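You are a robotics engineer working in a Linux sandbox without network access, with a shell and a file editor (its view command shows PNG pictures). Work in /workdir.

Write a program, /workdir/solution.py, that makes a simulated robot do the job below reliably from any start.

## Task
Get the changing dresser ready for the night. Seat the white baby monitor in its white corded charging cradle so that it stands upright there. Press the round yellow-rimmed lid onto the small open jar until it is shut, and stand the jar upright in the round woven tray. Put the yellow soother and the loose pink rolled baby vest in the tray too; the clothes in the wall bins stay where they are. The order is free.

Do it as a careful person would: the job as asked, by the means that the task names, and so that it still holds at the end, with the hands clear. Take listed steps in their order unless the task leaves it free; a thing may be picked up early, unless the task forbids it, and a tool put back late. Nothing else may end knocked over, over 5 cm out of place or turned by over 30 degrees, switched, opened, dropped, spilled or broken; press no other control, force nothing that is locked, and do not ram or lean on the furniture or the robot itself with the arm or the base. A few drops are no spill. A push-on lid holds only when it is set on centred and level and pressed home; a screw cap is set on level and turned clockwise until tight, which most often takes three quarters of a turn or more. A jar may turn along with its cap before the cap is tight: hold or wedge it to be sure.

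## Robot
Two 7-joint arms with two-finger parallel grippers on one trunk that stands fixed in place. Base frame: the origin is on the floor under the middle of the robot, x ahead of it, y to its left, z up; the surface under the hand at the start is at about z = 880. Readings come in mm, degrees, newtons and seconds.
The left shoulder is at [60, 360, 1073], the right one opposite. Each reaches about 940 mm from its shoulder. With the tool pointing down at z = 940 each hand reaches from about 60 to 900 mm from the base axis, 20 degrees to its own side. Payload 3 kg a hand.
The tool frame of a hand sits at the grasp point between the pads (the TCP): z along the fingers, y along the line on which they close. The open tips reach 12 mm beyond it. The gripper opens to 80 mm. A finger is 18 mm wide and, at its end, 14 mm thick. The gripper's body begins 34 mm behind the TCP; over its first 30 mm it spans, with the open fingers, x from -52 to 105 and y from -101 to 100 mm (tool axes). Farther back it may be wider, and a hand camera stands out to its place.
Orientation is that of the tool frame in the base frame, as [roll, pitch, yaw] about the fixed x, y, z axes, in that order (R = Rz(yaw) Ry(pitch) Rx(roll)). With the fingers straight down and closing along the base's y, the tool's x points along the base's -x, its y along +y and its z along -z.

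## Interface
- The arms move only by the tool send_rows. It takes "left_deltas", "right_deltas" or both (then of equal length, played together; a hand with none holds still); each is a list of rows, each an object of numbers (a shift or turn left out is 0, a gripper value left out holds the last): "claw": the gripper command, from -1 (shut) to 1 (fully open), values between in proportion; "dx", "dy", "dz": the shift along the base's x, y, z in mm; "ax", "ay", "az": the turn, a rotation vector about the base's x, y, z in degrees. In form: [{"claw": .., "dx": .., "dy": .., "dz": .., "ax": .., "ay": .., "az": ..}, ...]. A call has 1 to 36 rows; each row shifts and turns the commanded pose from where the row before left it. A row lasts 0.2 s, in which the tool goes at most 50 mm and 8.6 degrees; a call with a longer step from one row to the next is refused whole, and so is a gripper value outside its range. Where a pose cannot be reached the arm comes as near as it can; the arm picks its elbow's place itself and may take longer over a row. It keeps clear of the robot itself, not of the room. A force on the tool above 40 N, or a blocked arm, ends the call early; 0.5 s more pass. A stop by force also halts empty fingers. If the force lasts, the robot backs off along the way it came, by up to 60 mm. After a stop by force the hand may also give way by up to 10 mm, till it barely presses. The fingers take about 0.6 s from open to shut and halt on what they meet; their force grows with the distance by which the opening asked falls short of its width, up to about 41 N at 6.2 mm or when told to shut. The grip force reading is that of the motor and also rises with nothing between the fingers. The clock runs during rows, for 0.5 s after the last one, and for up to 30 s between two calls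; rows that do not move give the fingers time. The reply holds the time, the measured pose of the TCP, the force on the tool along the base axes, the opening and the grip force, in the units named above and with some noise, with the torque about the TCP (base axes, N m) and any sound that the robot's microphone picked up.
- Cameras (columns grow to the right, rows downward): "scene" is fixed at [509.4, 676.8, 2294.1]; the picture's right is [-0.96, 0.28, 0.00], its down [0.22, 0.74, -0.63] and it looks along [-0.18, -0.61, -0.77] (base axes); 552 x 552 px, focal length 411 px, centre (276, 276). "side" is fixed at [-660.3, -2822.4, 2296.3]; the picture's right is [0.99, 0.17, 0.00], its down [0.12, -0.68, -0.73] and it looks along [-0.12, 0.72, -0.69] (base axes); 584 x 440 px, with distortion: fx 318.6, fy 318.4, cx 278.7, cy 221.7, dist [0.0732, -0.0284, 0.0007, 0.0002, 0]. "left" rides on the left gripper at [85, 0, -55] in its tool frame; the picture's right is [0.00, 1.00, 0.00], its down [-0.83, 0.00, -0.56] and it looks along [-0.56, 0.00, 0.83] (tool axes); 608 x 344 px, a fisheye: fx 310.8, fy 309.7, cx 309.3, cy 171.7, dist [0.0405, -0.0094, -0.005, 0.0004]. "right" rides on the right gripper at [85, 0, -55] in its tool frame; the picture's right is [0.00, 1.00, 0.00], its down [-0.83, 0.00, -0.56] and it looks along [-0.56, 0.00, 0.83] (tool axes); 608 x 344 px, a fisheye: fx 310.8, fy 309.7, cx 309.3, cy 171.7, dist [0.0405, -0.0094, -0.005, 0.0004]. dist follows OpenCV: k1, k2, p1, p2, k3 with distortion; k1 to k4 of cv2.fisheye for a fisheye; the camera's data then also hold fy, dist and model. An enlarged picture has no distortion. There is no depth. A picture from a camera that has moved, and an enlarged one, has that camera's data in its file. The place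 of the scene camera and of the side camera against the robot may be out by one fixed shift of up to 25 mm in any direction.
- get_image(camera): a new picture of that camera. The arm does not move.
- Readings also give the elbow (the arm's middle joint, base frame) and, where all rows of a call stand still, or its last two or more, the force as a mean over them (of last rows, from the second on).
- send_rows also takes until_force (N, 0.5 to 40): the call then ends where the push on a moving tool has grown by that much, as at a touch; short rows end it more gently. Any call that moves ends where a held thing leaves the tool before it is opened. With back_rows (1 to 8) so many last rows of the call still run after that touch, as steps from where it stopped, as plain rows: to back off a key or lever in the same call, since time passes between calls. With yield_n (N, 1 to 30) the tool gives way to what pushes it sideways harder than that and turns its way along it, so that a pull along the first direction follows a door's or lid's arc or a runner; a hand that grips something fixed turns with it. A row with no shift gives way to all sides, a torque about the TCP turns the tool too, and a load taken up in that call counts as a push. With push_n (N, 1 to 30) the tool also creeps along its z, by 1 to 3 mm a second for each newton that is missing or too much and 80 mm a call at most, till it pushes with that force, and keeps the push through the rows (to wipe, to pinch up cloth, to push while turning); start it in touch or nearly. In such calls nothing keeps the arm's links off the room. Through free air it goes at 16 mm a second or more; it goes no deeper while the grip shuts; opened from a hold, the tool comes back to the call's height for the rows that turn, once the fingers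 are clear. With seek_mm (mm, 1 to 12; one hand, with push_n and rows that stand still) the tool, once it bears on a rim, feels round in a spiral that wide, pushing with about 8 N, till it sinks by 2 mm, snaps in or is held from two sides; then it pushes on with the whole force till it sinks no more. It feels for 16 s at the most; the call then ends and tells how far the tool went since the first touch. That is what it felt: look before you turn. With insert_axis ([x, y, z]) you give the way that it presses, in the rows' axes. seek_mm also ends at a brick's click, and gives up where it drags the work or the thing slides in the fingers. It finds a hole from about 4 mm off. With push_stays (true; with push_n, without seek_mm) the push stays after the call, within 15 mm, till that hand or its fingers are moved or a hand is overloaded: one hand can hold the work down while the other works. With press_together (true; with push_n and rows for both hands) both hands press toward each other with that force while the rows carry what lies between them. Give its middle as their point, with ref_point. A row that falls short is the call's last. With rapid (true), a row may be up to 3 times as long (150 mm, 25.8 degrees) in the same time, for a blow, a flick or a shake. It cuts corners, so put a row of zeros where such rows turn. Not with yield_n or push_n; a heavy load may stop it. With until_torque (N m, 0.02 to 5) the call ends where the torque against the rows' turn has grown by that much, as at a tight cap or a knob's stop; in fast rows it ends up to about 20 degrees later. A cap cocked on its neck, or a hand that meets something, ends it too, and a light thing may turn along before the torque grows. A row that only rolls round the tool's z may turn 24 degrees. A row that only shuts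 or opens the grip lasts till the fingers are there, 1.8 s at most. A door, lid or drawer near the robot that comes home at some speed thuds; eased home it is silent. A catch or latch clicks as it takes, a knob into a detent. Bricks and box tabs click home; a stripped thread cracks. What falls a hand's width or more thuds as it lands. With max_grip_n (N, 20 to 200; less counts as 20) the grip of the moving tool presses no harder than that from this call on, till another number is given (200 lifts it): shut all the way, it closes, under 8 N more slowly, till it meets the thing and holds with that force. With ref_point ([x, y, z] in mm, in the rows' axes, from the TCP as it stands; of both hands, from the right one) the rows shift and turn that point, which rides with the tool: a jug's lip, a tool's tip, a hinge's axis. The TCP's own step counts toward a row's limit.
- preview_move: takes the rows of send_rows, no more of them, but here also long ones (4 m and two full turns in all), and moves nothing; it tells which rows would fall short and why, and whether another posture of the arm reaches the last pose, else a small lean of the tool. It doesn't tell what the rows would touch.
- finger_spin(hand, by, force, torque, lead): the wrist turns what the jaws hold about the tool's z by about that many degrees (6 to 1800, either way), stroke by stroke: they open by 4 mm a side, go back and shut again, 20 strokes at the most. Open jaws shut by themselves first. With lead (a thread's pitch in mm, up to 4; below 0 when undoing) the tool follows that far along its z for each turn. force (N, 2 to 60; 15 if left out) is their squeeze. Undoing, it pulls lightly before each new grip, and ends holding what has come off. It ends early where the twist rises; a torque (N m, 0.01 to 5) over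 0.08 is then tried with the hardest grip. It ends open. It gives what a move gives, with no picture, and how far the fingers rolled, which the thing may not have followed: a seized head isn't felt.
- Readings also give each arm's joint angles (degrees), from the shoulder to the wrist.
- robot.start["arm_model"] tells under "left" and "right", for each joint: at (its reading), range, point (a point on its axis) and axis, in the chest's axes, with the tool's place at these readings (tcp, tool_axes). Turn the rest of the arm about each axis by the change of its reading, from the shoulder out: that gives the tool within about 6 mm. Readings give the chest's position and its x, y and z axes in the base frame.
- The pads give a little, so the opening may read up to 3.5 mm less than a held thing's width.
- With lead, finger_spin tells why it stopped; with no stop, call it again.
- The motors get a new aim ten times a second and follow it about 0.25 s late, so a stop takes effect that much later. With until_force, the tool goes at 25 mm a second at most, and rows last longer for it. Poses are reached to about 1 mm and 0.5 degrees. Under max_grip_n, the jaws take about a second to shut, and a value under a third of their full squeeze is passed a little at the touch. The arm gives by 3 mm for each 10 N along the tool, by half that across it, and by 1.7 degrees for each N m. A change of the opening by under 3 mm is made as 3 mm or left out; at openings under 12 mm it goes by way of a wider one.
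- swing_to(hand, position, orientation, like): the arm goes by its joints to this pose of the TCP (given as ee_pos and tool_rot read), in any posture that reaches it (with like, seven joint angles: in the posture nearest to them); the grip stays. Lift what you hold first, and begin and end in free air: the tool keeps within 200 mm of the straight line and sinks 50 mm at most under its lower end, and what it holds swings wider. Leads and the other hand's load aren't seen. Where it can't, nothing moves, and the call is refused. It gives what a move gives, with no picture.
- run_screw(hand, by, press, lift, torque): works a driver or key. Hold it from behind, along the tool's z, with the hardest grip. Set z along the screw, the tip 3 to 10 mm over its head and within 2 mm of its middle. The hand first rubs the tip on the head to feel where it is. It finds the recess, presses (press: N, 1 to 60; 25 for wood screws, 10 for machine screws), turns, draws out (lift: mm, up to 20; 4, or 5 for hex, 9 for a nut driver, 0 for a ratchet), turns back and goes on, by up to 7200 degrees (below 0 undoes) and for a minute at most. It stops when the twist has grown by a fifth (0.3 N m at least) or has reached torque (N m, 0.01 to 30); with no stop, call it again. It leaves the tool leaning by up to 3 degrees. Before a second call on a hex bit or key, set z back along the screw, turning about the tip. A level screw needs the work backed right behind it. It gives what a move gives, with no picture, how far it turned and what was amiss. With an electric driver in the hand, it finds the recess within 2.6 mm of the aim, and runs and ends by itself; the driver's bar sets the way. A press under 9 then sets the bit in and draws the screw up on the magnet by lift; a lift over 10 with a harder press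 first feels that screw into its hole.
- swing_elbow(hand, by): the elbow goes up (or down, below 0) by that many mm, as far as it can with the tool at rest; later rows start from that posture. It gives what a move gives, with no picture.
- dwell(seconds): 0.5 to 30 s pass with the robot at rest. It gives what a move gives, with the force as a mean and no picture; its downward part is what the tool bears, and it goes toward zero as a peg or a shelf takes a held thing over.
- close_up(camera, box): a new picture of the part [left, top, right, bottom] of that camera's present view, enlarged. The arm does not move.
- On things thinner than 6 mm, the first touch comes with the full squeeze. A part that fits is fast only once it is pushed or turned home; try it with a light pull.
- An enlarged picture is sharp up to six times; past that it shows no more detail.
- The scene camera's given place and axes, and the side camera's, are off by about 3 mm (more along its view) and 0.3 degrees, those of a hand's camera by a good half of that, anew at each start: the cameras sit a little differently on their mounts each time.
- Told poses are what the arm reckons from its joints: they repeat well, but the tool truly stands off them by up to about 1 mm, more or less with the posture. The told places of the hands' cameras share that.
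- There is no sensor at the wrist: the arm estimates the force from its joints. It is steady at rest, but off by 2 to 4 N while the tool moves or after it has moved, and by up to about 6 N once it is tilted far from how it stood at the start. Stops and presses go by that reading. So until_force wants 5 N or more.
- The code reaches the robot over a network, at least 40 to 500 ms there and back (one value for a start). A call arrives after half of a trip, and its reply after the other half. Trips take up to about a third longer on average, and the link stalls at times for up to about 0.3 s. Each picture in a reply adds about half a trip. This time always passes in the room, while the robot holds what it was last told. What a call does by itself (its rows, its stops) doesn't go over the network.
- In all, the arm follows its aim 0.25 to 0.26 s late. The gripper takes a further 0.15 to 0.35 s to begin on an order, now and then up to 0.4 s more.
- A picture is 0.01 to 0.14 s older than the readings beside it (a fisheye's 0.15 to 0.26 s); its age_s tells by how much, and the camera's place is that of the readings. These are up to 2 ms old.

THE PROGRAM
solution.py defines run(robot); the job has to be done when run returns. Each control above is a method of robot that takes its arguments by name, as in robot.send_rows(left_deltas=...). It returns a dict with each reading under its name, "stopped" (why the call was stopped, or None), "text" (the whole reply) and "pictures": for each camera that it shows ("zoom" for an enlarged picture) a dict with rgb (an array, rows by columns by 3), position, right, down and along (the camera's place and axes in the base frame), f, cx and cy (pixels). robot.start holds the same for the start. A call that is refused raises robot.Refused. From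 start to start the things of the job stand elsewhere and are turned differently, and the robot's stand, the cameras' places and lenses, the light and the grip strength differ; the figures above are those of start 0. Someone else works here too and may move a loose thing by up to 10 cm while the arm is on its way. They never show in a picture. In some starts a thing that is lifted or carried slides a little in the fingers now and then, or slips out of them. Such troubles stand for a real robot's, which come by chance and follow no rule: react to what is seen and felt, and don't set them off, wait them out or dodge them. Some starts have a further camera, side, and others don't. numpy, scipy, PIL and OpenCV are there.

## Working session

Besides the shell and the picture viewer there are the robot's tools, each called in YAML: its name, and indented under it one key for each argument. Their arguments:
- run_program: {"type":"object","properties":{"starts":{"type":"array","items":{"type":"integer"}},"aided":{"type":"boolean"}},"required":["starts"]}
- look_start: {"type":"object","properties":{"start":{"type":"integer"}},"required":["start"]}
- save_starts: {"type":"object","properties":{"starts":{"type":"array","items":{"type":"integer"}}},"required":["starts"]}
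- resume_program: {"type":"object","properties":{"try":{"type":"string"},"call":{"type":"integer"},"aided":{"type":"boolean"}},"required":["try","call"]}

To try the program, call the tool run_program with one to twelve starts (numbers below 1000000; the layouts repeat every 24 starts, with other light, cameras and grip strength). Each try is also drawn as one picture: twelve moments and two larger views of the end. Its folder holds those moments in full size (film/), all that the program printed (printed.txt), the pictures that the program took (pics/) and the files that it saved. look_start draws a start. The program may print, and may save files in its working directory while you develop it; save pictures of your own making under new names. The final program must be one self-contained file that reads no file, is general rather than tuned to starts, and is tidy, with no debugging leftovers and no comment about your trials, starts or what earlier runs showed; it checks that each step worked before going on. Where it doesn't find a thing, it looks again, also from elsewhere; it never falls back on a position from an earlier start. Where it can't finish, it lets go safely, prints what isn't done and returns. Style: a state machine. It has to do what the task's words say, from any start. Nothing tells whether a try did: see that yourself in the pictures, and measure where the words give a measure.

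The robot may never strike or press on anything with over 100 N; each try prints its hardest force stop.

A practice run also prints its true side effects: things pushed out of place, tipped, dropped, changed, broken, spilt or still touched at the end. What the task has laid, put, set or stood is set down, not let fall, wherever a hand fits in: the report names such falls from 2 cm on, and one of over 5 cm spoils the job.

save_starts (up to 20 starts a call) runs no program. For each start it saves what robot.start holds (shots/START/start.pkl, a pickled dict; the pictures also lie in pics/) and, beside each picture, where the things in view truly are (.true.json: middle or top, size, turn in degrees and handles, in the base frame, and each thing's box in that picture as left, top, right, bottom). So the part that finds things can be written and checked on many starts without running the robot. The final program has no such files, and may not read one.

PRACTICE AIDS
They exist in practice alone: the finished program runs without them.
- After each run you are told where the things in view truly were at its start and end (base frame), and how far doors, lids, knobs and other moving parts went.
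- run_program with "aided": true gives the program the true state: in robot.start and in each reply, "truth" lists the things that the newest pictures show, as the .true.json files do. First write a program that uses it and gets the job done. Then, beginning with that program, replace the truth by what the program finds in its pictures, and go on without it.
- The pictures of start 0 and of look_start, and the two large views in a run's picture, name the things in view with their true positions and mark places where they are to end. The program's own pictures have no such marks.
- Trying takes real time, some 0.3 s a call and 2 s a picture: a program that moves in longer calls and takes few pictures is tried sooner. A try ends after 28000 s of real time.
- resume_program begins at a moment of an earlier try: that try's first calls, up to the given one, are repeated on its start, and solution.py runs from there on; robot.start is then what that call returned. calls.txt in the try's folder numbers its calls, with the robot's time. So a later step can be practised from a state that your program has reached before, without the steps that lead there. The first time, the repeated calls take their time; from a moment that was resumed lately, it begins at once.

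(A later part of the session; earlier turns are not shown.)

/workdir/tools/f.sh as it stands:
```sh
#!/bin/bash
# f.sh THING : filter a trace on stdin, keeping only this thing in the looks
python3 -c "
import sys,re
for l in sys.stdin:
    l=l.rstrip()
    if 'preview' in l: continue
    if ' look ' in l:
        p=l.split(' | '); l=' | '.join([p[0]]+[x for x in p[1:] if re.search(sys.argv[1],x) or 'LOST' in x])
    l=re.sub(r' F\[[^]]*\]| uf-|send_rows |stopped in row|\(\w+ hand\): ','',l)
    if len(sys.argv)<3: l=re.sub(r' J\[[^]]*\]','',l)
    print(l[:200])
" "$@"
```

run_program:
  starts: [0,1,2,3,6,7,9,12,319,323,325,318]
  aided: true

```text
start 0: the program ran to its end; ended at 145 s after 93 calls; force stops 0; side effects: none; picture: runs/023_start0/film.png
truly, at the start (base frame, mm): baby monitor middle [680.0, 60.0, 951.0], turned 65.0 degrees; monitor cradle seat top [842.0, 197.0, 908.0], turned -93.0 degrees; shaver charger middle [-1646.0, -2200.0, 875.0], turned 87.0 degrees; clay mask jar middle [522.0, 295.0, 905.0], turned 30.0 degrees; seagrass tray middle [676.0, -252.0, 904.0], turned -98.0 degrees; soother middle [445.0, -174.0, 895.0], turned 82.0 degrees; rolled baby vest middle [450.0, -261.0, 902.0], turned 86.0 degrees; lid middle [496.0, 157.0, 885.0], turned -3.0 degrees; week rack wednesday bin middle [866.0, -163.0, 1194.0], turned to -0.0 degrees (shut 0.0, open 48.0); week rack thursday bin middle [858.0, -295.0, 1194.0], turned to -0.0 degrees (shut 0.0, open 48.0); week rack monday bin middle [881.0, 101.0, 1194.0], turned to -0.0 degrees (shut 0.0, open 48.0); week rack tuesday bin middle [874.0, -31.0, 1194.0], turned to -0.0 degrees (shut 0.0, open 48.0); week rack friday bin middle [850.0, -427.0, 1194.0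], turned to -0.0 degrees (shut 0.0, open 48.0); monitor cradle middle [842.0, 197.0, 910.0], turned -93.0 degrees; tissue box middle [850.0, -214.0, 1464.0], turned -93.0 degrees; stacking rings middle [838.0, -414.0, 1447.0], turned -93.0 degrees
truly, at the end (base frame, mm): baby monitor middle [680.0, 60.0, 951.0], turned 65.0 degrees; monitor cradle seat top [842.0, 197.0, 908.0], turned -93.0 degrees; shaver charger middle [-1646.0, -2200.0, 875.0], turned 87.0 degrees; clay mask jar middle [522.0, 295.0, 905.0], turned 30.0 degrees; seagrass tray middle [676.0, -252.0, 904.0], turned -98.0 degrees; soother middle [712.0, -253.0, 901.0], turned 52.0 degrees; rolled baby vest middle [450.0, -261.0, 902.0], turned 86.0 degrees; rolled used nappy middle [474.0, -603.0, 905.0], turned 27.0 degrees
truly, parts that move: week rack wednesday bin turns from 0 (shut) to 48 (open) degrees: -0 at the start, -0 to -0 on the way, -0 at the end; week rack thursday bin turns from 0 (shut) to 48 (open) degrees: -0 at the start, -0 to -0 on the way, -0 at the end; week rack monday bin turns from 0 (shut) to 48 (open) degrees: -0 at the start, -0 to -0 on the way, -0 at the end; week rack tuesday bin turns from 0 (shut) to 48 (open) degrees: -0 at the start, -0 to -0 on the way, -0 at the end; week rack friday bin turns from 0 (shut) to 48 (open) degrees: -0 at the start, -0 to -0 on the way, -0 at the end; changing dresser nappy drawer slides from 0 (shut) to 340 (open) mm: 0 at the start, 0 to 0 on the way, 0 at the end; week rack saturday bin turns from 0 (shut) to 48 (open) degrees: -0 at the start, -0 to -0 on the way, -0 at the end
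dropped False
tries {'soother': 2} pics 28 cpu 15

start 1: the program ran to its end; ended at 89 s after 58 calls; force stops 0; side effects: none; picture: runs/023_start1/film.png
truly, at the start (base frame, mm): baby monitor middle [627.0, -64.0, 951.0], turned 97.0 degrees; monitor cradle seat top [687.0, 221.0, 908.0], turned -90.0 degrees; shaver charger middle [-1676.0, -2300.0, 875.0], turned 90.0 degrees; clay mask jar middle [539.0, 85.0, 905.0], turned -87.0 degrees; seagrass tray middle [661.0, -339.0, 904.0], turned -43.0 degrees; soother middle [454.0, 22.0, 895.0], turned 143.0 degrees; rolled baby vest middle [342.0, -106.0, 902.0], turned 67.0 degrees; week rack thursday bin middle [728.0, -270.0, 1194.0], turned to -0.0 degrees (shut 0.0, open 48.0); week rack wednesday bin middle [729.0, -138.0, 1194.0], turned to -0.0 degrees (shut 0.0, open 48.0); rolled baby vest middle [746.0, -242.0, 1178.0], turned -90.0 degrees; rolled baby leggings middle [747.0, -165.0, 1178.0], turned -90.0 degrees; rolled baby leggings middle [746.0, -297.0, 1178.0], turned -90.0 degrees; week rack monday bin middle [731.0, 126.0, 1194.0], turned to -0.0 degrees (shut 0.0, open 48.0); rolled baby vest middle [747.0, -110.0, 1178.0], turned -90.0 degrees; week rack friday bin middle [727.0, -402.0, 1194.0], turned to -0.0 degrees (shut 0.0, open 48.0); rolled baby vest middle [745.0, -374.0, 1178.0], turned -90.0 degrees
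truly, at the end (base frame, mm): baby monitor middle [627.0, -64.0, 951.0], turned 97.0 degrees; monitor cradle seat top [687.0, 221.0, 908.0], turned -90.0 degrees; shaver charger middle [-1676.0, -2300.0, 875.0], turned 90.0 degrees; clay mask jar middle [539.0, 85.0, 905.0], turned -87.0 degrees; seagrass tray middle [661.0, -339.0, 904.0], turned -43.0 degrees; soother middle [659.0, -338.0, 901.0], turned -23.0 degrees; rolled baby vest middle [342.0, -106.0, 902.0], turned 67.0 degrees; rolled used nappy middle [360.0, -597.0, 905.0], turned 30.0 degrees; rolled used nappy middle [450.0, -597.0, 905.0], turned 0.0 degrees
truly, parts that move: week rack thursday bin turns from 0 (shut) to 48 (open) degrees: -0 at the start, -0 to -0 on the way, -0 at the end; week rack wednesday bin turns from 0 (shut) to 48 (open) degrees: -0 at the start, -0 to -0 on the way, -0 at the end; week rack monday bin turns from 0 (shut) to 48 (open) degrees: -0 at the start, -0 to -0 on the way, -0 at the end; week rack friday bin turns from 0 (shut) to 48 (open) degrees: -0 at the start, -0 to -0 on the way, -0 at the end; week rack tuesday bin turns from 0 (shut) to 48 (open) degrees: -0 at the start, -0 to -0 on the way, -0 at the end; changing dresser nappy drawer slides from 0 (shut) to 340 (open) mm: 0 at the start, 0 to 0 on the way, 0 at the end; week rack saturday bin turns from 0 (shut) to 48 (open) degrees: -0 at the start, -0 to -0 on the way, -0 at the end
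dropped False
tries {} pics 19 cpu 15

start 2: the program ran to its end; ended at 160 s after 97 calls; force stops 0; side effects: soother tipped; soother was dropped, not set down; soother was let fall 10 cm into its place; picture: runs/023_start2/film.png
truly, at the start (base frame, mm): baby monitor middle [454.0, 183.0, 951.0], turned -137.0 degrees; monitor cradle seat top [703.0, 94.0, 908.0], turned -96.0 degrees; shaver charger middle [-1889.0, -2192.0, 875.0], turned 84.0 degrees; clay mask jar middle [567.0, 52.0, 905.0], turned 76.0 degrees; seagrass tray middle [641.0, -276.0, 904.0], turned 69.0 degrees; soother middle [360.0, -124.0, 895.0], turned -177.0 degrees; rolled baby vest middle [329.0, -323.0, 902.0], turned -175.0 degrees; monitor cradle middle [703.0, 94.0, 910.0], turned -96.0 degrees; lid middle [356.0, 70.0, 885.0], turned -6.0 degrees; monitor cradle plug middle [830.0, 171.0, 1000.0], turned -96.0 degrees; week rack thursday bin middle [697.0, -398.0, 1194.0], turned to -0.0 degrees (shut 0.0, open 48.0); monitor cradle cord middle [791.0, 151.0, 904.0]; week rack friday bin middle [684.0, -529.0, 1194.0], turned to -0.0 degrees (shut 0.0, open 48.0); teddy bear middle [734.0, 81.0, 1503.0], turned -96.0 degrees; tissue box middle [693.0, -317.0, 1464.0], turned -96.0 degrees
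truly, at the end (base frame, mm): baby monitor middle [454.0, 183.0, 951.0], turned -137.0 degrees; monitor cradle seat top [703.0, 94.0, 908.0], turned -96.0 degrees; shaver charger middle [-1889.0, -2192.0, 875.0], turned 84.0 degrees; clay mask jar middle [567.0, 52.0, 905.0], turned 76.0 degrees; seagrass tray middle [641.0, -276.0, 904.0], turned 69.0 degrees; soother middle [591.0, -280.0, 901.0], turned 104.0 degrees; rolled baby vest middle [329.0, -323.0, 902.0], turned -175.0 degrees; rolled used nappy middle [300.0, -689.0, 905.0], turned 24.0 degrees; rolled used nappy middle [390.0, -698.0, 905.0], turned -6.0 degrees; week rack friday bin middle [684.0, -529.0, 1194.0], turned to -0.0 degrees (shut 0.0, open 48.0)
truly, parts that move: week rack thursday bin turns from 0 (shut) to 48 (open) degrees: -0 at the start, -0 to -0 on the way, -0 at the end; week rack friday bin turns from 0 (shut) to 48 (open) degrees: -0 at the start, -0 to -0 on the way, -0 at the end; changing dresser nappy drawer slides from 0 (shut) to 340 (open) mm: 0 at the start, 0 to 0 on the way, 0 at the end; week rack saturday bin turns from 0 (shut) to 48 (open) degrees: -0 at the start, -0 to -0 on the way, -0 at the end
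dropped True
APPROACH: the soother isn't where it was
APPROACH: the soother isn't where it was
APPROACH: the soother isn't where it was
APPROACH: the soother isn't where it was
APPROACH: the soother isn't where it was
APPROACH: the soother isn't where it was
APPROACH: the soother isn't where it was
Not done: the soother isn't standing in the tray
tries {'soother': 7, 'setbacks': 7, 'surveys': 3} pics 27 cpu 18

start 3: the program ran to its end; ended at 90 s after 64 calls; force stops 0; side effects: none; picture: runs/023_start3/film.png
truly, at the start (base frame, mm): baby monitor middle [483.0, 251.0, 951.0], turned -148.0 degrees; monitor cradle seat top [679.0, 181.0, 908.0], turned -93.0 degrees; shaver charger middle [-1776.0, -2251.0, 875.0], turned 87.0 degrees; clay mask jar middle [342.0, 230.0, 905.0], turned 73.0 degrees; seagrass tray middle [613.0, -188.0, 904.0], turned -166.0 degrees; soother middle [275.0, -191.0, 895.0], turned -148.0 degrees; rolled baby vest middle [301.0, -66.0, 902.0], turned -146.0 degrees; week rack thursday bin middle [701.0, -311.0, 1194.0], turned to -0.0 degrees (shut 0.0, open 48.0); rolled baby vest middle [721.0, -284.0, 1178.0], turned -93.0 degrees; week rack wednesday bin middle [707.0, -179.0, 1194.0], turned to -0.0 degrees (shut 0.0, open 48.0); rolled baby leggings middle [724.0, -207.0, 1178.0], turned -93.0 degrees; rolled baby leggings middle [718.0, -339.0, 1178.0], turned -93.0 degrees; rolled baby vest middle [727.0, -152.0, 1178.0], turned -93.0 degrees; rolled baby vest middle [715.0, -416.0, 1178.0], turned -93.0 degrees; week rack friday bin middle [696.0, -442.0, 1194.0], turned to -0.0 degrees (shut 0.0, open 48.0); rolled baby leggings middle [730.0, -75.0, 1178.0], turned -93.0 degrees
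truly, at the end (base frame, mm): baby monitor middle [483.0, 251.0, 951.0], turned -148.0 degrees; monitor cradle seat top [679.0, 181.0, 908.0], turned -93.0 degrees; shaver charger middle [-1776.0, -2251.0, 875.0], turned 87.0 degrees; clay mask jar middle [342.0, 230.0, 905.0], turned 73.0 degrees; seagrass tray middle [613.0, -188.0, 904.0], turned -166.0 degrees; soother middle [613.0, -189.0, 901.0], turned -64.0 degrees; rolled baby vest middle [301.0, -66.0, 902.0], turned -146.0 degrees; rolled used nappy middle [322.0, -624.0, 905.0], turned 27.0 degrees; rolled used nappy middle [412.0, -628.0, 905.0], turned -3.0 degrees; week rack friday bin middle [696.0, -442.0, 1194.0], turned to -0.0 degrees (shut 0.0, open 48.0)
truly, parts that move: week rack thursday bin turns from 0 (shut) to 48 (open) degrees: -0 at the start, -0 to -0 on the way, -0 at the end; week rack wednesday bin turns from 0 (shut) to 48 (open) degrees: -0 at the start, -0 to -0 on the way, -0 at the end; week rack friday bin turns from 0 (shut) to 48 (open) degrees: -0 at the start, -0 to -0 on the way, -0 at the end; week rack monday bin turns from 0 (shut) to 48 (open) degrees: -0 at the start, -0 to -0 on the way, -0 at the end; week rack tuesday bin turns from 0 (shut) to 48 (open) degrees: -0 at the start, -0 to -0 on the way, -0 at the end; changing dresser nappy drawer slides from 0 (shut) to 340 (open) mm: 0 at the start, 0 to 0 on the way, 0 at the end
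GRASP: the soother slipped from the fingers
APPROACH: the soother has moved
tries {'setbacks': 2, 'soother': 2} pics 22 cpu 13

start 6: the program ran to its end; ended at 7 s after 5 calls; force stops 0; side effects: none; picture: runs/023_start6/film.png
truly, at the start (base frame, mm): baby monitor middle [600.0, 31.0, 951.0], turned -99.0 degrees; monitor cradle seat top [690.0, 108.0, 908.0], turned -94.0 degrees; shaver charger middle [-1840.0, -2246.0, 875.0], turned 86.0 degrees; clay mask jar middle [381.0, 182.0, 905.0], turned -12.0 degrees; seagrass tray middle [479.0, -431.0, 904.0], turned 1.0 degrees; soother middle [552.0, -49.0, 895.0], turned -134.0 degrees; rolled baby vest middle [457.0, -155.0, 902.0], turned 102.0 degrees; lid middle [343.0, 75.0, 885.0], turned -4.0 degrees; week rack monday bin middle [727.0, 11.0, 1194.0], turned to -0.0 degrees (shut 0.0, open 48.0); week rack wednesday bin middle [707.0, -252.0, 1194.0], turned to -0.0 degrees (shut 0.0, open 48.0); rolled baby leggings middle [723.0, -281.0, 1178.0], turned -94.0 degrees; week rack thursday bin middle [697.0, -384.0, 1194.0], turned to -0.0 degrees (shut 0.0, open 48.0); rolled baby leggings middle [743.0, -18.0, 1178.0], turned -94.0 degrees; week rack tuesday bin middle [717.0, -120.0, 1194.0], turned to -0.0 degrees (shut 0.0, open 48.0); monitor cradle middle [690.0, 108.0, 910.0], turned -94.0 degrees; rolled baby leggings middle [733.0, -149.0, 1178.0], turned -94.0 degrees
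truly, at the end (base frame, mm): baby monitor middle [600.0, 31.0, 951.0], turned -99.0 degrees; monitor cradle seat top [690.0, 108.0, 908.0], turned -94.0 degrees; shaver charger middle [-1840.0, -2246.0, 875.0], turned 86.0 degrees; clay mask jar middle [381.0, 182.0, 905.0], turned -12.0 degrees; seagrass tray middle [479.0, -431.0, 904.0], turned 1.0 degrees; soother middle [552.0, -49.0, 895.0], turned -134.0 degrees; rolled baby vest middle [457.0, -155.0, 902.0], turned 102.0 degrees; lid middle [343.0, 75.0, 885.0], turned -4.0 degrees; rolled used nappy middle [308.0, -685.0, 905.0], turned 26.0 degrees; rolled used nappy middle [398.0, -692.0, 905.0], turned -4.0 degrees; week rack monday bin middle [727.0, 11.0, 1194.0], turned to -0.0 degrees (shut 0.0, open 48.0); week rack friday bin middle [687.0, -515.0, 1194.0], turned to -0.0 degrees (shut 0.0, open 48.0); rolled baby leggings middle [743.0, -18.0, 1178.0], turned -94.0 degrees
truly, parts that move: week rack monday bin turns from 0 (shut) to 48 (open) degrees: -0 at the start, -0 to -0 on the way, -0 at the end; week rack wednesday bin turns from 0 (shut) to 48 (open) degrees: -0 at the start, -0 to -0 on the way, -0 at the end; week rack thursday bin turns from 0 (shut) to 48 (open) degrees: -0 at the start, -0 to -0 on the way, -0 at the end; week rack tuesday bin turns from 0 (shut) to 48 (open) degrees: -0 at the start, -0 to -0 on the way, -0 at the end; week rack friday bin turns from 0 (shut) to 48 (open) degrees: -0 at the start, -0 to -0 on the way, -0 at the end
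Traceback (most recent call last):
  File "solution.py", line 1775, in run
    try: job.run()
         ~~~~~~~^^
  File "solution.py", line 1336, in run
    state = getattr(self, state.name.lower())()
  File "solution.py", line 1790, in choose
    hand, grip, pick = picks[0]
                       ~~~~~^^^
IndexError: list index out of range

tries {} pics 3 cpu 3

start 7: the program ran to its end; ended at 51 s after 25 calls; force stops 0; side effects: soother tipped; soother is still touched; picture: runs/023_start7/film.png
truly, at the start (base frame, mm): baby monitor middle [511.0, -67.0, 951.0], turned 49.0 degrees; monitor cradle seat top [667.0, 124.0, 908.0], turned -92.0 degrees; clay mask jar middle [302.0, 233.0, 905.0], turned -83.0 degrees; seagrass tray middle [601.0, -373.0, 904.0], turned 114.0 degrees; soother middle [311.0, -107.0, 895.0], turned -73.0 degrees; rolled baby vest middle [264.0, -284.0, 902.0], turned -95.0 degrees; week rack monday bin middle [708.0, 29.0, 1194.0], turned to -0.0 degrees (shut 0.0, open 48.0); rolled baby leggings middle [725.0, 1.0, 1178.0], turned -92.0 degrees; week rack wednesday bin middle [699.0, -235.0, 1194.0], turned to -0.0 degrees (shut 0.0, open 48.0); rolled baby leggings middle [717.0, -263.0, 1178.0], turned -92.0 degrees; rolled baby vest middle [718.0, -208.0, 1178.0], turned -92.0 degrees; week rack thursday bin middle [695.0, -367.0, 1194.0], turned to -0.0 degrees (shut 0.0, open 48.0); rolled baby vest middle [714.0, -340.0, 1178.0], turned -92.0 degrees; rolled baby vest middle [723.0, -76.0, 1178.0], turned -92.0 degrees; week rack tuesday bin middle [704.0, -103.0, 1194.0], turned to -0.0 degrees (shut 0.0, open 48.0); rolled baby leggings middle [721.0, -131.0, 1178.0], turned -92.0 degrees
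truly, at the end (base frame, mm): baby monitor middle [511.0, -67.0, 951.0], turned 49.0 degrees; monitor cradle seat top [667.0, 124.0, 908.0], turned -92.0 degrees; clay mask jar middle [302.0, 233.0, 905.0], turned -83.0 degrees; seagrass tray middle [601.0, -373.0, 904.0], turned 114.0 degrees; soother middle [574.0, -373.0, 1037.0], turned 162.0 degrees; rolled baby vest middle [264.0, -284.0, 902.0], turned -95.0 degrees; week rack thursday bin middle [695.0, -367.0, 1194.0], turned to -0.0 degrees (shut 0.0, open 48.0); rolled baby leggings middle [712.0, -395.0, 1178.0], turned -92.0 degrees; rolled baby vest middle [714.0, -340.0, 1178.0], turned -92.0 degrees; rolled baby vest middle [710.0, -472.0, 1178.0], turned -92.0 degrees; rolled baby leggings middle [717.0, -263.0, 1178.0], turned -92.0 degrees; week rack friday bin middle [690.0, -499.0, 1194.0], turned to -0.0 degrees (shut 0.0, open 48.0); week rack wednesday bin middle [699.0, -235.0, 1194.0], turned to -0.0 degrees (shut 0.0, open 48.0); rolled baby leggings middle [708.0, -527.0, 1178.0], turned -92.0 degrees; rolled baby vest middle [718.0, -208.0, 1178.0], turned -92.0 degrees; rolled baby leggings middle [721.0, -131.0, 1178.0], turned -92.0 degrees
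truly, parts that move: week rack monday bin turns from 0 (shut) to 48 (open) degrees: -0 at the start, -0 to -0 on the way, -0 at the end; week rack wednesday bin turns from 0 (shut) to 48 (open) degrees: -0 at the start, -0 to -0 on the way, -0 at the end; week rack thursday bin turns from 0 (shut) to 48 (open) degrees: -0 at the start, -0 to -0 on the way, -0 at the end; week rack tuesday bin turns from 0 (shut) to 48 (open) degrees: -0 at the start, -0 to -0 on the way, -0 at the end; changing dresser nappy drawer slides from 0 (shut) to 340 (open) mm: 0 at the start, 0 to 0 on the way, 0 at the end; week rack saturday bin turns from 0 (shut) to 48 (open) degrees: -0 at the start, -0 to -0 on the way, -0 at the end; week rack friday bin turns from 0 (shut) to 48 (open) degrees: -0 at the start, -0 to -0 on the way, -0 at the end
GRASP: the hand doesn't get where it should
Traceback (most recent call last):
  File "solution.py", line 1775, in run
    try: job.run()
         ~~~~~~~^^
  File "solution.py", line 1336, in run
    state = getattr(self, state.name.lower())()
  File "solution.py", line 1762, in state
    trace(name.upper()); t = time.process_time(); r = getattr(Job, name)(self); m = self.move
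                                                      ~~~~~~~~~~~~~~~~~~^^^^^^
  File "solution.py", line 1601, in carry
    aside = np.linalg.norm((goal.spots - self.place[:3])[:, :2], axis=1)
                                         ~~~~~~~~~~^^^^
TypeError: 'NoneType' object is not subscriptable

tries {} pics 7 cpu 7

start 9: the program ran to its end; ended at 7 s after 5 calls; force stops 0; side effects: none; picture: runs/023_start9/film.png
truly, at the start (base frame, mm): baby monitor middle [610.0, 113.0, 951.0], turned -49.0 degrees; monitor cradle seat top [703.0, 295.0, 908.0], turned -84.0 degrees; shaver charger middle [-1364.0, -2474.0, 875.0], turned 96.0 degrees; clay mask jar middle [359.0, 101.0, 905.0], turned -26.0 degrees; seagrass tray middle [722.0, -202.0, 904.0], turned -58.0 degrees; soother middle [534.0, 73.0, 895.0], turned -39.0 degrees; rolled baby vest middle [413.0, -114.0, 902.0], turned -105.0 degrees; week rack thursday bin middle [798.0, -188.0, 1194.0], turned to -0.0 degrees (shut 0.0, open 48.0); week rack monday bin middle [757.0, 206.0, 1194.0], turned to -0.0 degrees (shut 0.0, open 48.0); rolled baby vest middle [814.0, -159.0, 1178.0], turned -84.0 degrees; rolled baby leggings middle [819.0, -213.0, 1178.0], turned -84.0 degrees; rolled baby leggings middle [806.0, -82.0, 1178.0], turned -84.0 degrees; week rack wednesday bin middle [785.0, -57.0, 1194.0], turned to -0.0 degrees (shut 0.0, open 48.0); rolled baby leggings middle [778.0, 181.0, 1178.0], turned -84.0 degrees; week rack friday bin middle [812.0, -319.0, 1194.0], turned to -0.0 degrees (shut 0.0, open 48.0); rolled baby vest middle [800.0, -27.0, 1178.0], turned -84.0 degrees
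truly, at the end (base frame, mm): baby monitor middle [610.0, 113.0, 951.0], turned -49.0 degrees; monitor cradle seat top [703.0, 295.0, 908.0], turned -84.0 degrees; shaver charger middle [-1364.0, -2474.0, 875.0], turned 96.0 degrees; clay mask jar middle [359.0, 101.0, 905.0], turned -26.0 degrees; seagrass tray middle [722.0, -202.0, 904.0], turned -58.0 degrees; soother middle [534.0, 73.0, 895.0], turned -39.0 degrees; rolled baby vest middle [413.0, -114.0, 902.0], turned -105.0 degrees; lid middle [368.0, 200.0, 885.0], turned 6.0 degrees; rolled used nappy middle [470.0, -554.0, 905.0], turned 36.0 degrees; week rack monday bin middle [757.0, 206.0, 1194.0], turned to -0.0 degrees (shut 0.0, open 48.0); rolled baby leggings middle [778.0, 181.0, 1178.0], turned -84.0 degrees
truly, parts that move: week rack thursday bin turns from 0 (shut) to 48 (open) degrees: -0 at the start, -0 to -0 on the way, -0 at the end; week rack monday bin turns from 0 (shut) to 48 (open) degrees: -0 at the start, -0 to -0 on the way, -0 at the end; week rack wednesday bin turns from 0 (shut) to 48 (open) degrees: -0 at the start, -0 to -0 on the way, -0 at the end; week rack friday bin turns from 0 (shut) to 48 (open) degrees: -0 at the start, -0 to -0 on the way, -0 at the end; week rack tuesday bin turns from 0 (shut) to 48 (open) degrees: -0 at the start, -0 to -0 on the way, -0 at the end
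Traceback (most recent call last):
  File "solution.py", line 1775, in run
    try: job.run()
         ~~~~~~~^^
  File "solution.py", line 1336, in run
    state = getattr(self, state.name.lower())()
  File "solution.py", line 1790, in choose
    hand, grip, pick = picks[0]
                       ~~~~~^^^
IndexError: list index out of range

tries {} pics 3 cpu 2

start 12: the program ran to its end; ended at 126 s after 83 calls; force stops 0; side effects: none; picture: runs/023_start12/film.png
truly, at the start (base frame, mm): baby monitor middle [566.0, 27.0, 951.0], turned -75.0 degrees; monitor cradle seat top [717.0, 171.0, 908.0], turned -89.0 degrees; shaver charger middle [-1593.0, -2399.0, 875.0], turned 91.0 degrees; clay mask jar middle [568.0, 173.0, 905.0], turned -109.0 degrees; seagrass tray middle [674.0, -316.0, 904.0], turned -160.0 degrees; soother middle [393.0, -69.0, 895.0], turned 100.0 degrees; rolled baby vest middle [348.0, -227.0, 902.0], turned 64.0 degrees; week rack monday bin middle [763.0, 77.0, 1194.0], turned to -0.0 degrees (shut 0.0, open 48.0); rolled baby leggings middle [781.0, 50.0, 1178.0], turned -89.0 degrees; lid middle [374.0, 106.0, 885.0], turned 1.0 degrees; week rack thursday bin middle [768.0, -318.0, 1194.0], turned to -0.0 degrees (shut 0.0, open 48.0); week rack tuesday bin middle [764.0, -55.0, 1194.0], turned to -0.0 degrees (shut 0.0, open 48.0); rolled baby vest middle [782.0, -27.0, 1178.0], turned -89.0 degrees; week rack wednesday bin middle [766.0, -187.0, 1194.0], turned to -0.0 degrees (shut 0.0, open 48.0); rolled baby vest middle [786.0, -291.0, 1178.0], turned -89.0 degrees; rolled baby leggings middle [786.0, -346.0, 1178.0], turned -89.0 degrees
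truly, at the end (base frame, mm): baby monitor middle [566.0, 27.0, 951.0], turned -75.0 degrees; monitor cradle seat top [717.0, 171.0, 908.0], turned -89.0 degrees; shaver charger middle [-1593.0, -2399.0, 875.0], turned 91.0 degrees; clay mask jar middle [568.0, 173.0, 905.0], turned -109.0 degrees; seagrass tray middle [674.0, -316.0, 904.0], turned -160.0 degrees; soother middle [704.0, -290.0, 901.0], turned 145.0 degrees; rolled baby vest middle [348.0, -227.0, 902.0], turned 64.0 degrees; rolled used nappy middle [407.0, -653.0, 905.0], turned 31.0 degrees; rolled used nappy middle [497.0, -652.0, 905.0], turned 1.0 degrees
truly, parts that move: week rack monday bin turns from 0 (shut) to 48 (open) degrees: -0 at the start, -0 to -0 on the way, -0 at the end; week rack thursday bin turns from 0 (shut) to 48 (open) degrees: -0 at the start, -0 to -0 on the way, -0 at the end; week rack tuesday bin turns from 0 (shut) to 48 (open) degrees: -0 at the start, -0 to -0 on the way, -0 at the end; week rack wednesday bin turns from 0 (shut) to 48 (open) degrees: -0 at the start, -0 to -0 on the way, -0 at the end; changing dresser nappy drawer slides from 0 (shut) to 340 (open) mm: 0 at the start, 0 to 0 on the way, 0 at the end; week rack friday bin turns from 0 (shut) to 48 (open) degrees: -0 at the start, -0 to -0 on the way, -0 at the end; week rack saturday bin turns from 0 (shut) to 48 (open) degrees: -0 at the start, -0 to -0 on the way, -0 at the end
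dropped False
tries {'soother': 2} pics 28 cpu 14

start 319: the program ran to its end; ended at 299 s after 218 calls; force stops 0; side effects: none; picture: runs/023_start319/film.png
truly, at the start (base frame, mm): baby monitor middle [511.0, -67.0, 951.0], turned 49.0 degrees; monitor cradle seat top [667.0, 124.0, 908.0], turned -92.0 degrees; shaver charger middle [-1760.0, -2336.0, 875.0], turned 88.0 degrees; clay mask jar middle [302.0, 233.0, 905.0], turned -83.0 degrees; seagrass tray middle [601.0, -373.0, 904.0], turned 114.0 degrees; soother middle [311.0, -107.0, 895.0], turned -73.0 degrees; rolled baby vest middle [264.0, -284.0, 902.0], turned -95.0 degrees; week rack monday bin middle [708.0, 29.0, 1194.0], turned to -0.0 degrees (shut 0.0, open 48.0); week rack wednesday bin middle [699.0, -235.0, 1194.0], turned to -0.0 degrees (shut 0.0, open 48.0); rolled baby leggings middle [725.0, 1.0, 1178.0], turned -92.0 degrees; week rack thursday bin middle [695.0, -367.0, 1194.0], turned to -0.0 degrees (shut 0.0, open 48.0); rolled baby leggings middle [717.0, -263.0, 1178.0], turned -92.0 degrees; rolled baby vest middle [714.0, -340.0, 1178.0], turned -92.0 degrees; rolled baby vest middle [718.0, -208.0, 1178.0], turned -92.0 degrees; rolled baby leggings middle [712.0, -395.0, 1178.0], turned -92.0 degrees; week rack tuesday bin middle [704.0, -103.0, 1194.0], turned to -0.0 degrees (shut 0.0, open 48.0)
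truly, at the end (base frame, mm): baby monitor middle [666.0, 123.0, 979.0], turned -92.0 degrees; monitor cradle seat top [667.0, 124.0, 908.0], turned -92.0 degrees; shaver charger middle [-1760.0, -2336.0, 875.0], turned 88.0 degrees; clay mask jar middle [522.0, -379.0, 911.0], turned -138.0 degrees; seagrass tray middle [601.0, -373.0, 904.0], turned 114.0 degrees; soother middle [570.0, -447.0, 901.0], turned -60.0 degrees; rolled baby vest middle [627.0, -401.0, 908.0], turned 43.0 degrees; rolled used nappy middle [319.0, -684.0, 905.0], turned 28.0 degrees; lid middle [522.0, -379.0, 934.0], turned -57.0 degrees; rolled used nappy middle [409.0, -687.0, 905.0], turned -2.0 degrees; week rack friday bin middle [690.0, -499.0, 1194.0], turned to -0.0 degrees (shut 0.0, open 48.0)
truly, parts that move: week rack monday bin turns from 0 (shut) to 48 (open) degrees: -0 at the start, -0 to -0 on the way, -0 at the end; week rack wednesday bin turns from 0 (shut) to 48 (open) degrees: -0 at the start, -0 to -0 on the way, -0 at the end; week rack thursday bin turns from 0 (shut) to 48 (open) degrees: -0 at the start, -0 to -0 on the way, -0 at the end; week rack tuesday bin turns from 0 (shut) to 48 (open) degrees: -0 at the start, -0 to -0 on the way, -0 at the end; week rack friday bin turns from 0 (shut) to 48 (open) degrees: -0 at the start, -0 to -0 on the way, -0 at the end; changing dresser nappy drawer slides from 0 (shut) to 340 (open) mm: 0 at the start, 0 to 0 on the way, 0 at the end; week rack saturday bin turns from 0 (shut) to 48 (open) degrees: -0 at the start, -0 to -0 on the way, -0 at the end; week rack sunday bin turns from 0 (shut) to 48 (open) degrees: -0 at the start, -0 to -0 on the way, -0 at the end
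CARRY: the monitor slipped from the fingers
RELEASE: stopped in row 7 (left hand): the arm was blocked; the commanded pose is now the measured one
tries {'monitor': 2, 'setbacks': 2, 'soother': 2} pics 77 cpu 39

start 323: the program ran to its end; ended at 308 s after 215 calls; force stops 0; side effects: none; picture: runs/023_start323/film.png
truly, at the start (base frame, mm): baby monitor middle [517.0, 26.0, 951.0], turned 61.0 degrees; monitor cradle seat top [702.0, 170.0, 908.0], turned -88.0 degrees; shaver charger middle [-1532.0, -2466.0, 875.0], turned 92.0 degrees; clay mask jar middle [644.0, 39.0, 905.0], turned -14.0 degrees; seagrass tray middle [665.0, -284.0, 904.0], turned -125.0 degrees; soother middle [339.0, -144.0, 895.0], turned 176.0 degrees; rolled baby vest middle [333.0, -72.0, 902.0], turned -95.0 degrees; lid middle [362.0, 96.0, 885.0], turned 2.0 degrees; week rack monday bin middle [751.0, 78.0, 1194.0], turned to -0.0 degrees (shut 0.0, open 48.0); week rack thursday bin middle [768.0, -317.0, 1194.0], turned to -0.0 degrees (shut 0.0, open 48.0); week rack friday bin middle [773.0, -449.0, 1194.0], turned to -0.0 degrees (shut 0.0, open 48.0); week rack wednesday bin middle [762.0, -186.0, 1194.0], turned to -0.0 degrees (shut 0.0, open 48.0); week rack tuesday bin middle [756.0, -54.0, 1194.0], turned to -0.0 degrees (shut 0.0, open 48.0); monitor cradle middle [702.0, 170.0, 910.0], turned -88.0 degrees; stacking rings middle [760.0, -438.0, 1447.0], turned -88.0 degrees; blue ring middle [760.0, -438.0, 1404.0], turned -88.0 degrees
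truly, at the end (base frame, mm): baby monitor middle [702.0, 168.0, 979.0], turned -88.0 degrees; monitor cradle seat top [702.0, 170.0, 908.0], turned -88.0 degrees; shaver charger middle [-1532.0, -2466.0, 875.0], turned 92.0 degrees; clay mask jar middle [586.0, -285.0, 911.0], turned -174.0 degrees; seagrass tray middle [665.0, -284.0, 904.0], turned -125.0 degrees; soother middle [635.0, -356.0, 901.0], turned 155.0 degrees; rolled baby vest middle [690.0, -259.0, 908.0], turned -36.0 degrees; rolled used nappy middle [417.0, -662.0, 905.0], turned 32.0 degrees
truly, parts that move: week rack monday bin turns from 0 (shut) to 48 (open) degrees: -0 at the start, -0 to -0 on the way, -0 at the end; week rack thursday bin turns from 0 (shut) to 48 (open) degrees: -0 at the start, -0 to -0 on the way, -0 at the end; week rack friday bin turns from 0 (shut) to 48 (open) degrees: -0 at the start, -0 to -0 on the way, -0 at the end; week rack wednesday bin turns from 0 (shut) to 48 (open) degrees: -0 at the start, -0 to -0 on the way, -0 at the end; week rack tuesday bin turns from 0 (shut) to 48 (open) degrees: -0 at the start, -0 to -0 on the way, -0 at the end; changing dresser nappy drawer slides from 0 (shut) to 340 (open) mm: 0 at the start, 0 to 0 on the way, 0 at the end; week rack saturday bin turns from 0 (shut) to 48 (open) degrees: -0 at the start, -0 to -0 on the way, -0 at the end; changing dresser cream drawer slides from 0 (shut) to 340 (open) mm: 0 at the start, 0 to 0 on the way, 0 at the end
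CARRY: the monitor slipped from the fingers
tries {'monitor': 2} pics 76 cpu 34

start 325: the program ran to its end; ended at 212 s after 167 calls; force stops 0; side effects: none; picture: runs/023_start325/film.png
truly, at the start (base frame, mm): baby monitor middle [487.0, 46.0, 951.0], turned -46.0 degrees; monitor cradle seat top [672.0, 171.0, 908.0], turned -91.0 degrees; shaver charger middle [-1734.0, -2310.0, 875.0], turned 89.0 degrees; clay mask jar middle [322.0, 220.0, 905.0], turned 13.0 degrees; seagrass tray middle [605.0, -252.0, 904.0], turned 75.0 degrees; soother middle [363.0, -26.0, 895.0], turned 119.0 degrees; rolled baby vest middle [283.0, -288.0, 902.0], turned -166.0 degrees; week rack thursday bin middle [704.0, -320.0, 1194.0], turned to -0.0 degrees (shut 0.0, open 48.0); rolled baby vest middle [723.0, -293.0, 1178.0], turned -91.0 degrees; rolled baby leggings middle [722.0, -348.0, 1178.0], turned -91.0 degrees; week rack wednesday bin middle [708.0, -188.0, 1194.0], turned to -0.0 degrees (shut 0.0, open 48.0); rolled baby leggings middle [725.0, -216.0, 1178.0], turned -91.0 degrees; week rack friday bin middle [701.0, -452.0, 1194.0], turned to -0.0 degrees (shut 0.0, open 48.0); rolled baby vest middle [720.0, -425.0, 1178.0], turned -91.0 degrees; week rack monday bin middle [714.0, 76.0, 1194.0], turned to -0.0 degrees (shut 0.0, open 48.0); rolled baby vest middle [726.0, -161.0, 1178.0], turned -91.0 degrees
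truly, at the end (base frame, mm): baby monitor middle [672.0, 171.0, 979.0], turned -91.0 degrees; monitor cradle seat top [672.0, 171.0, 908.0], turned -91.0 degrees; shaver charger middle [-1734.0, -2310.0, 875.0], turned 89.0 degrees; clay mask jar middle [525.0, -254.0, 911.0], turned -87.0 degrees; seagrass tray middle [605.0, -252.0, 904.0], turned 75.0 degrees; soother middle [575.0, -326.0, 901.0], turned 117.0 degrees; rolled baby vest middle [628.0, -280.0, 908.0], turned -127.0 degrees; rolled used nappy middle [331.0, -641.0, 905.0], turned 29.0 degrees; rolled used nappy middle [421.0, -643.0, 905.0], turned -1.0 degrees
truly, parts that move: week rack thursday bin turns from 0 (shut) to 48 (open) degrees: -0 at the start, -0 to -0 on the way, -0 at the end; week rack wednesday bin turns from 0 (shut) to 48 (open) degrees: -0 at the start, -0 to -0 on the way, -0 at the end; week rack friday bin turns from 0 (shut) to 48 (open) degrees: -0 at the start, -0 to -0 on the way, -0 at the end; week rack monday bin turns from 0 (shut) to 48 (open) degrees: -0 at the start, -0 to -0 on the way, -0 at the end; week rack tuesday bin turns from 0 (shut) to 48 (open) degrees: -0 at the start, -0 to -0 on the way, -0 at the end; changing dresser nappy drawer slides from 0 (shut) to 340 (open) mm: 0 at the start, 0 to 0 on the way, 0 at the end; week rack saturday bin turns from 0 (shut) to 48 (open) degrees: -0 at the start, -0 to -0 on the way, -0 at the end
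tries {} pics 61 cpu 28

start 318: the program ran to its end; ended at 235 s after 180 calls; force stops 0; side effects: none; picture: runs/023_start318/film.png
truly, at the start (base frame, mm): baby monitor middle [600.0, 31.0, 951.0], turned -99.0 degrees; monitor cradle seat top [690.0, 108.0, 908.0], turned -94.0 degrees; shaver charger middle [-1840.0, -2246.0, 875.0], turned 86.0 degrees; clay mask jar middle [381.0, 182.0, 905.0], turned -12.0 degrees; seagrass tray middle [479.0, -431.0, 904.0], turned 1.0 degrees; soother middle [552.0, -49.0, 895.0], turned -134.0 degrees; rolled baby vest middle [457.0, -155.0, 902.0], turned 102.0 degrees; week rack wednesday bin middle [707.0, -252.0, 1194.0], turned to -0.0 degrees (shut 0.0, open 48.0); week rack thursday bin middle [697.0, -384.0, 1194.0], turned to -0.0 degrees (shut 0.0, open 48.0); rolled baby vest middle [718.0, -358.0, 1178.0], turned -94.0 degrees; rolled baby leggings middle [713.0, -412.0, 1178.0], turned -94.0 degrees; week rack tuesday bin middle [717.0, -120.0, 1194.0], turned to -0.0 degrees (shut 0.0, open 48.0); week rack monday bin middle [727.0, 11.0, 1194.0], turned to -0.0 degrees (shut 0.0, open 48.0); week rack friday bin middle [687.0, -515.0, 1194.0], turned to -0.0 degrees (shut 0.0, open 48.0); tissue box middle [691.0, -303.0, 1464.0], turned -94.0 degrees; rolled baby leggings middle [703.0, -544.0, 1178.0], turned -94.0 degrees
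truly, at the end (base frame, mm): baby monitor middle [687.0, 109.0, 979.0], turned -96.0 degrees; monitor cradle seat top [690.0, 108.0, 908.0], turned -94.0 degrees; shaver charger middle [-1840.0, -2246.0, 875.0], turned 86.0 degrees; clay mask jar middle [405.0, -461.0, 911.0], turned -52.0 degrees; seagrass tray middle [479.0, -431.0, 904.0], turned 1.0 degrees; soother middle [507.0, -502.0, 901.0], turned 163.0 degrees; rolled baby vest middle [507.0, -401.0, 908.0], turned 123.0 degrees; lid middle [405.0, -461.0, 934.0], turned -24.0 degrees; rolled used nappy middle [308.0, -685.0, 905.0], turned 26.0 degrees; rolled used nappy middle [398.0, -692.0, 905.0], turned -4.0 degrees; week rack friday bin middle [687.0, -515.0, 1194.0], turned to -0.0 degrees (shut 0.0, open 48.0)
truly, parts that move: week rack wednesday bin turns from 0 (shut) to 48 (open) degrees: -0 at the start, -0 to -0 on the way, -0 at the end; week rack thursday bin turns from 0 (shut) to 48 (open) degrees: -0 at the start, -0 to -0 on the way, -0 at the end; week rack tuesday bin turns from 0 (shut) to 48 (open) degrees: -0 at the start, -0 to -0 on the way, -0 at the end; week rack monday bin turns from 0 (shut) to 48 (open) degrees: -0 at the start, -0 to -0 on the way, -0 at the end; week rack friday bin turns from 0 (shut) to 48 (open) degrees: -0 at the start, -0 to -0 on the way, -0 at the end; changing dresser nappy drawer slides from 0 (shut) to 340 (open) mm: 0 at the start, 0 to 0 on the way, 0 at the end; week rack saturday bin turns from 0 (shut) to 48 (open) degrees: -0 at the start, -0 to -0 on the way, -0 at the end; changing dresser cream drawer slides from 0 (shut) to 340 (open) mm: 0 at the start, 0 to 0 on the way, 0 at the end
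tries {'monitor': 2} pics 64 cpu 31
```

```bash
cd /workdir; grep -B22 -A12 '!! RELEASE' runs/023_start319/trace.txt | tools/f.sh 'monit|sooth|lid' j; echo; awk '/dropped/{f=1} f' runs/023_start2/trace.txt | tools/f.sh sooth | head -24; echo;  awk '/dropped/{f=1} f' runs/023_start0/trace.txt | tools/f.sh sooth | head -36
```

```text
  #39 t50 l n1 [502.8 72.1 976.1 9.2 29.9] w34.0 g32.4 J[19 -1 15 141 -49 26 86]
  #40 t51 l n2 [502.8 72.1 976.1 9.2 29.9] w34.0 g32.0 J[19 -1 15 141 -49 26 86]
  #41 t52 l n4 [503.1 72.0 991.0 9.2 29.9] w34.0 g31.9 J[19 -3 15 140 -46 28 82]
  #42 look l | *monito s0.90v0.5 e[0.9 0.4 3.0] in[48.5 0.3 96.7]
CARRY
  #43 t54 l n5 [503.0 72.5 1003.4 9.3 29.9] w34.0 g32.0 J[19 -4 15 140 -43 28 80]
  #44 look l | *monito s0.93v0.4 e[1.1 0.7 2.2] in[48.8 0.1 97.9]
  #46 t56 l n4 [502.6 72.0 1031.9 9.3 29.9] w34.0 g31.5 J[20 -8 15 140 -38 31 75]
  #47 look l | *monito s0.87v0.4 e[0.7 0.2 1.7] in[48.8 0.1 97.9]
  #48 t59 l n7 [544.3 88.3 1032.0 -15.9 30.7] w34.0 g31.5 J[22 -5 6 141 -23 14 33]
  #49 look l | *monito s0.88v0.4 e[0.6 -0.2 1.9]T1 in[48.8 0.1 97.9]
  #50 t61 l n7 [583.8 101.2 1032.2 -41.3 30.3] w34.0 g32.5 J[29 -0 -2 135 25 17 -36]
  #51 look l | *monito s0.90v0.4 e[1.0 -0.5 2.1]T1 in[48.8 0.1 97.9]
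  #52 t63 l n7 [625.2 117.5 1032.2 -66.2 31.0] w34.0 g31.7 J[24 6 -4 123 41 35 -76]
  #53 look l | *monito s0.92v0.4 e[-0.5 -0.3 3.1]T1 in[48.4 -0.1 97.0]
  #54 t66 l n7 [665.0 132.3 1031.9 -91.7 31.3] w34.0 g32.2 J[21 17 -8 106 40 58 -100]
  #55 look l | *monito s0.96v0.5 e[-0.4 -0.1 3.0]T1 in[48.3 0.2 96.9]
SET_DOWN
  #56 t68 l n21 uf6 [665.9 132.2 1019.3 -92.2 31.2] w34.0 g32.3 J[21 18 -8 106 40 57 -101]  8 TOUCH
RELEASE
  #57 t70 l n2 [665.9 132.2 1019.3 -92.2 31.2] w68.0 g0.1 J[21 18 -8 106 40 57 -101]
  #58 t72 l n7 [667.5 167.7 1079.4 -92.2 31.2] w68.0 g0.1 J[18 13 -9 103 37 64 -99]  7 the arm was blocked
!! RELEASE:  7 the arm was blocked; the commanded pose is now the measured one
RECOVER
  #59 t73 l n2 [667.5 167.7 1079.4 -92.2 31.2] w68.0 g0.0 J[18 13 -9 103 37 64 -99]
SURVEY
  #61 t79 l n24 [295.7 107.3 1219.6 -1.9 -8.1] w80.0 g0.2 J[-6 -44 33 127 25 100 18]
  #62 look l | monito s0.60v0.3 e[-0.5 0.7] | lid s0.88v1.0 e[-1.0 -1.9] | soothe s0.80v1.0 e[-1.1 -1.5]
  #63 t81 swing_elb l n0 [295.6 107.1 1219.4 -1.9 -8.1] w80.0 g0.0 J[18 -37 18 128 15 94 31]
CHOOSE
  MOVE lid right cost 2.3 w71 [321 74 893 75 -0] -> [302 230 936 75 0]  cpu0.2
APPROACH
  #65 t84 l n11 [249.5 469.8 1230.7 -0.2 0.1] w80.0 g0.0 J[10 -67 -18 141 -17 104 -2]
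  #67 t88 r n16 [320.7 73.4 962.8 74.9 -0.1] w80.0 g0.0 J[28 2 31 134 -1 44 -15]
  #68 look r | lid s0.95v1.0 e[-0.6 -0.7]

!! dropped True
SURVEY
  #25 t44 r n12 [291.3 -297.8 1220.9 -5.9 -7.9] w79.9 g0.0
  #26 look r | soothe s0.66v1.0 @[601 -277 903]y22 tilt113 e[21.3 7.7]T180
  #27 t47 swing_elb r n0 [291.8 -297.1 1220.7 -5.9 -7.9] w79.9 g0.1
CHOOSE
  MOVE soother right cost 4.7 w50 [607 -275 910 22 15] -> [439 -76 904 45 15] STAGE cpu0.7
APPROACH
  #29 t51 r n11 [589.7 -281.8 977.7 22.0 14.9] w79.9 g0.1
  #30 look r | soothe s0.52v1.0 LOST
!! APPROACH: the soother isn't where it was
RECOVER
  #31 t52 r n2 [589.6 -281.9 977.6 22.0 14.9] w79.9 g0.0
  #32 t54 r n6 [581.1 -284.9 1011.9 22.1 15.1] w79.9 g0.0
SURVEY
  #34 t57 r n10 [291.2 -297.1 1220.1 -5.5 -8.1] w79.9 g0.1
  #35 look r | soothe s0.67v1.0 tilt113 e[20.9 6.1]T180
CHOOSE
  MOVE soother right cost 6.0 w50 [606 -276 910 198 -15] -> [439 -76 904 225 -15] STAGE cpu0.8
APPROACH
  #37 t65 r n30 [587.9 -280.7 976.0 -162.3 -15.3] w79.9 g0.2
  #38 look r | soothe s0.61v0.3 tilt113 e[23.2 5.8]T180
  #39 t68 r n9 uf8 [599.3 -277.5 943.9 -166.5 -14.8] w79.9 g0.0
  #40 look r | soothe s0.21v0.4 tilt113 e[23.2 5.8]T180

!! dropped False
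SURVEY
  #26 t48 r n11 [444.6 -209.4 1220.0 -3.5 -7.7] w79.9 g0.1
  #27 look r | soothe s0.62v0.4 LOST
  #29 t51 r n9 [329.7 50.8 1199.3 19.8 -0.4] w79.9 g0.0
  #30 t56 swing_to r n0 [330.1 50.9 1199.4 19.6 -0.6] w79.9 g0.0
  #31 t57 swing_elb r n0 [330.0 51.0 1199.4 19.6 -0.5] w79.9 g0.0
  #33 t61 r n14 [248.7 -469.9 1228.8 0.5 -0.1] w79.9 g0.1
  #35 t63 l n10 [469.7 188.8 1221.2 -3.7 -7.9] w79.9 g0.0
  #36 look l | soothe s0.81v0.6 @[545 41 901]y-78 tilt123 e[-1.4 -1.3]T123
CHOOSE
  MOVE soother left cost 2.7 w36 [536 39 910 -168 -51] -> [486 19 908 -128 30] STAGE cpu0.3
APPROACH
  #38 t70 l n25 [483.0 28.4 953.9 -167.9 -51.0] w70.0 g0.1
  #39 look l | soothe s0.88v0.6 tilt123 e[-1.1 -0.6]T123
  #40 t73 l n10 uf8 [509.7 33.8 932.3 -166.9 -51.0] w70.0 g0.1
  #41 look l | soothe s0.95v0.7 tilt123 e[-0.5 -0.5]T123
  #42 t76 l n10 uf8 [537.2 40.6 909.3 -166.9 -51.0] w70.0 g0.1
  #43 look l | soothe s0.97v0.9 tilt123 e[-0.4 -0.4]T123
GRASP
  #44 t79 l n1 [537.2 40.6 909.3 -166.9 -51.0] w36.0 g18.2
  #45 t80 l n2 [537.2 40.6 909.3 -166.9 -51.0] w36.0 g17.7
  #46 t81 l n4 [537.0 40.7 924.5 -166.9 -51.0] w36.0 g18.9
  #47 look l | *soothe s0.96v0.8 tilt124 e[-0.5 0.3 -1.7]T123 in[0.6 -0.1 12.8]
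CARRY
  #49 t84 l n10 [511.5 28.7 923.9 -147.0 -10.4] w36.0 g18.6
  #50 look l | *soothe s0.95v0.9 tilt83 e[-2.1 -1.0 -1.9]T83 in[-0.5 -0.6 13.8]
  #51 t87 l n10 [486.5 19.3 922.5 -127.0 29.9] w36.0 g18.3
  #52 look l | *soothe s0.91v0.9 tilt43 e[-3.1 -3.7 -0.0]T42 in[-1.4 -0.2 14.4]
SET_DOWN
  #53 t90 l n20 uf6 [487.0 20.1 907.4 -127.1 30.1] w36.0 g18.5  9 TOUCH
RELEASE
  #54 t92 l n2 [487.1 20.1 907.4 -127.1 30.1] w70.0 g0.1
  #55 t94 l n7 [508.2 48.2 968.2 -127.1 30.1] w70.0 g0.1
  #56 look l | soothe s0.37v1.0 e[-0.3 -0.5]
SURVEY
```

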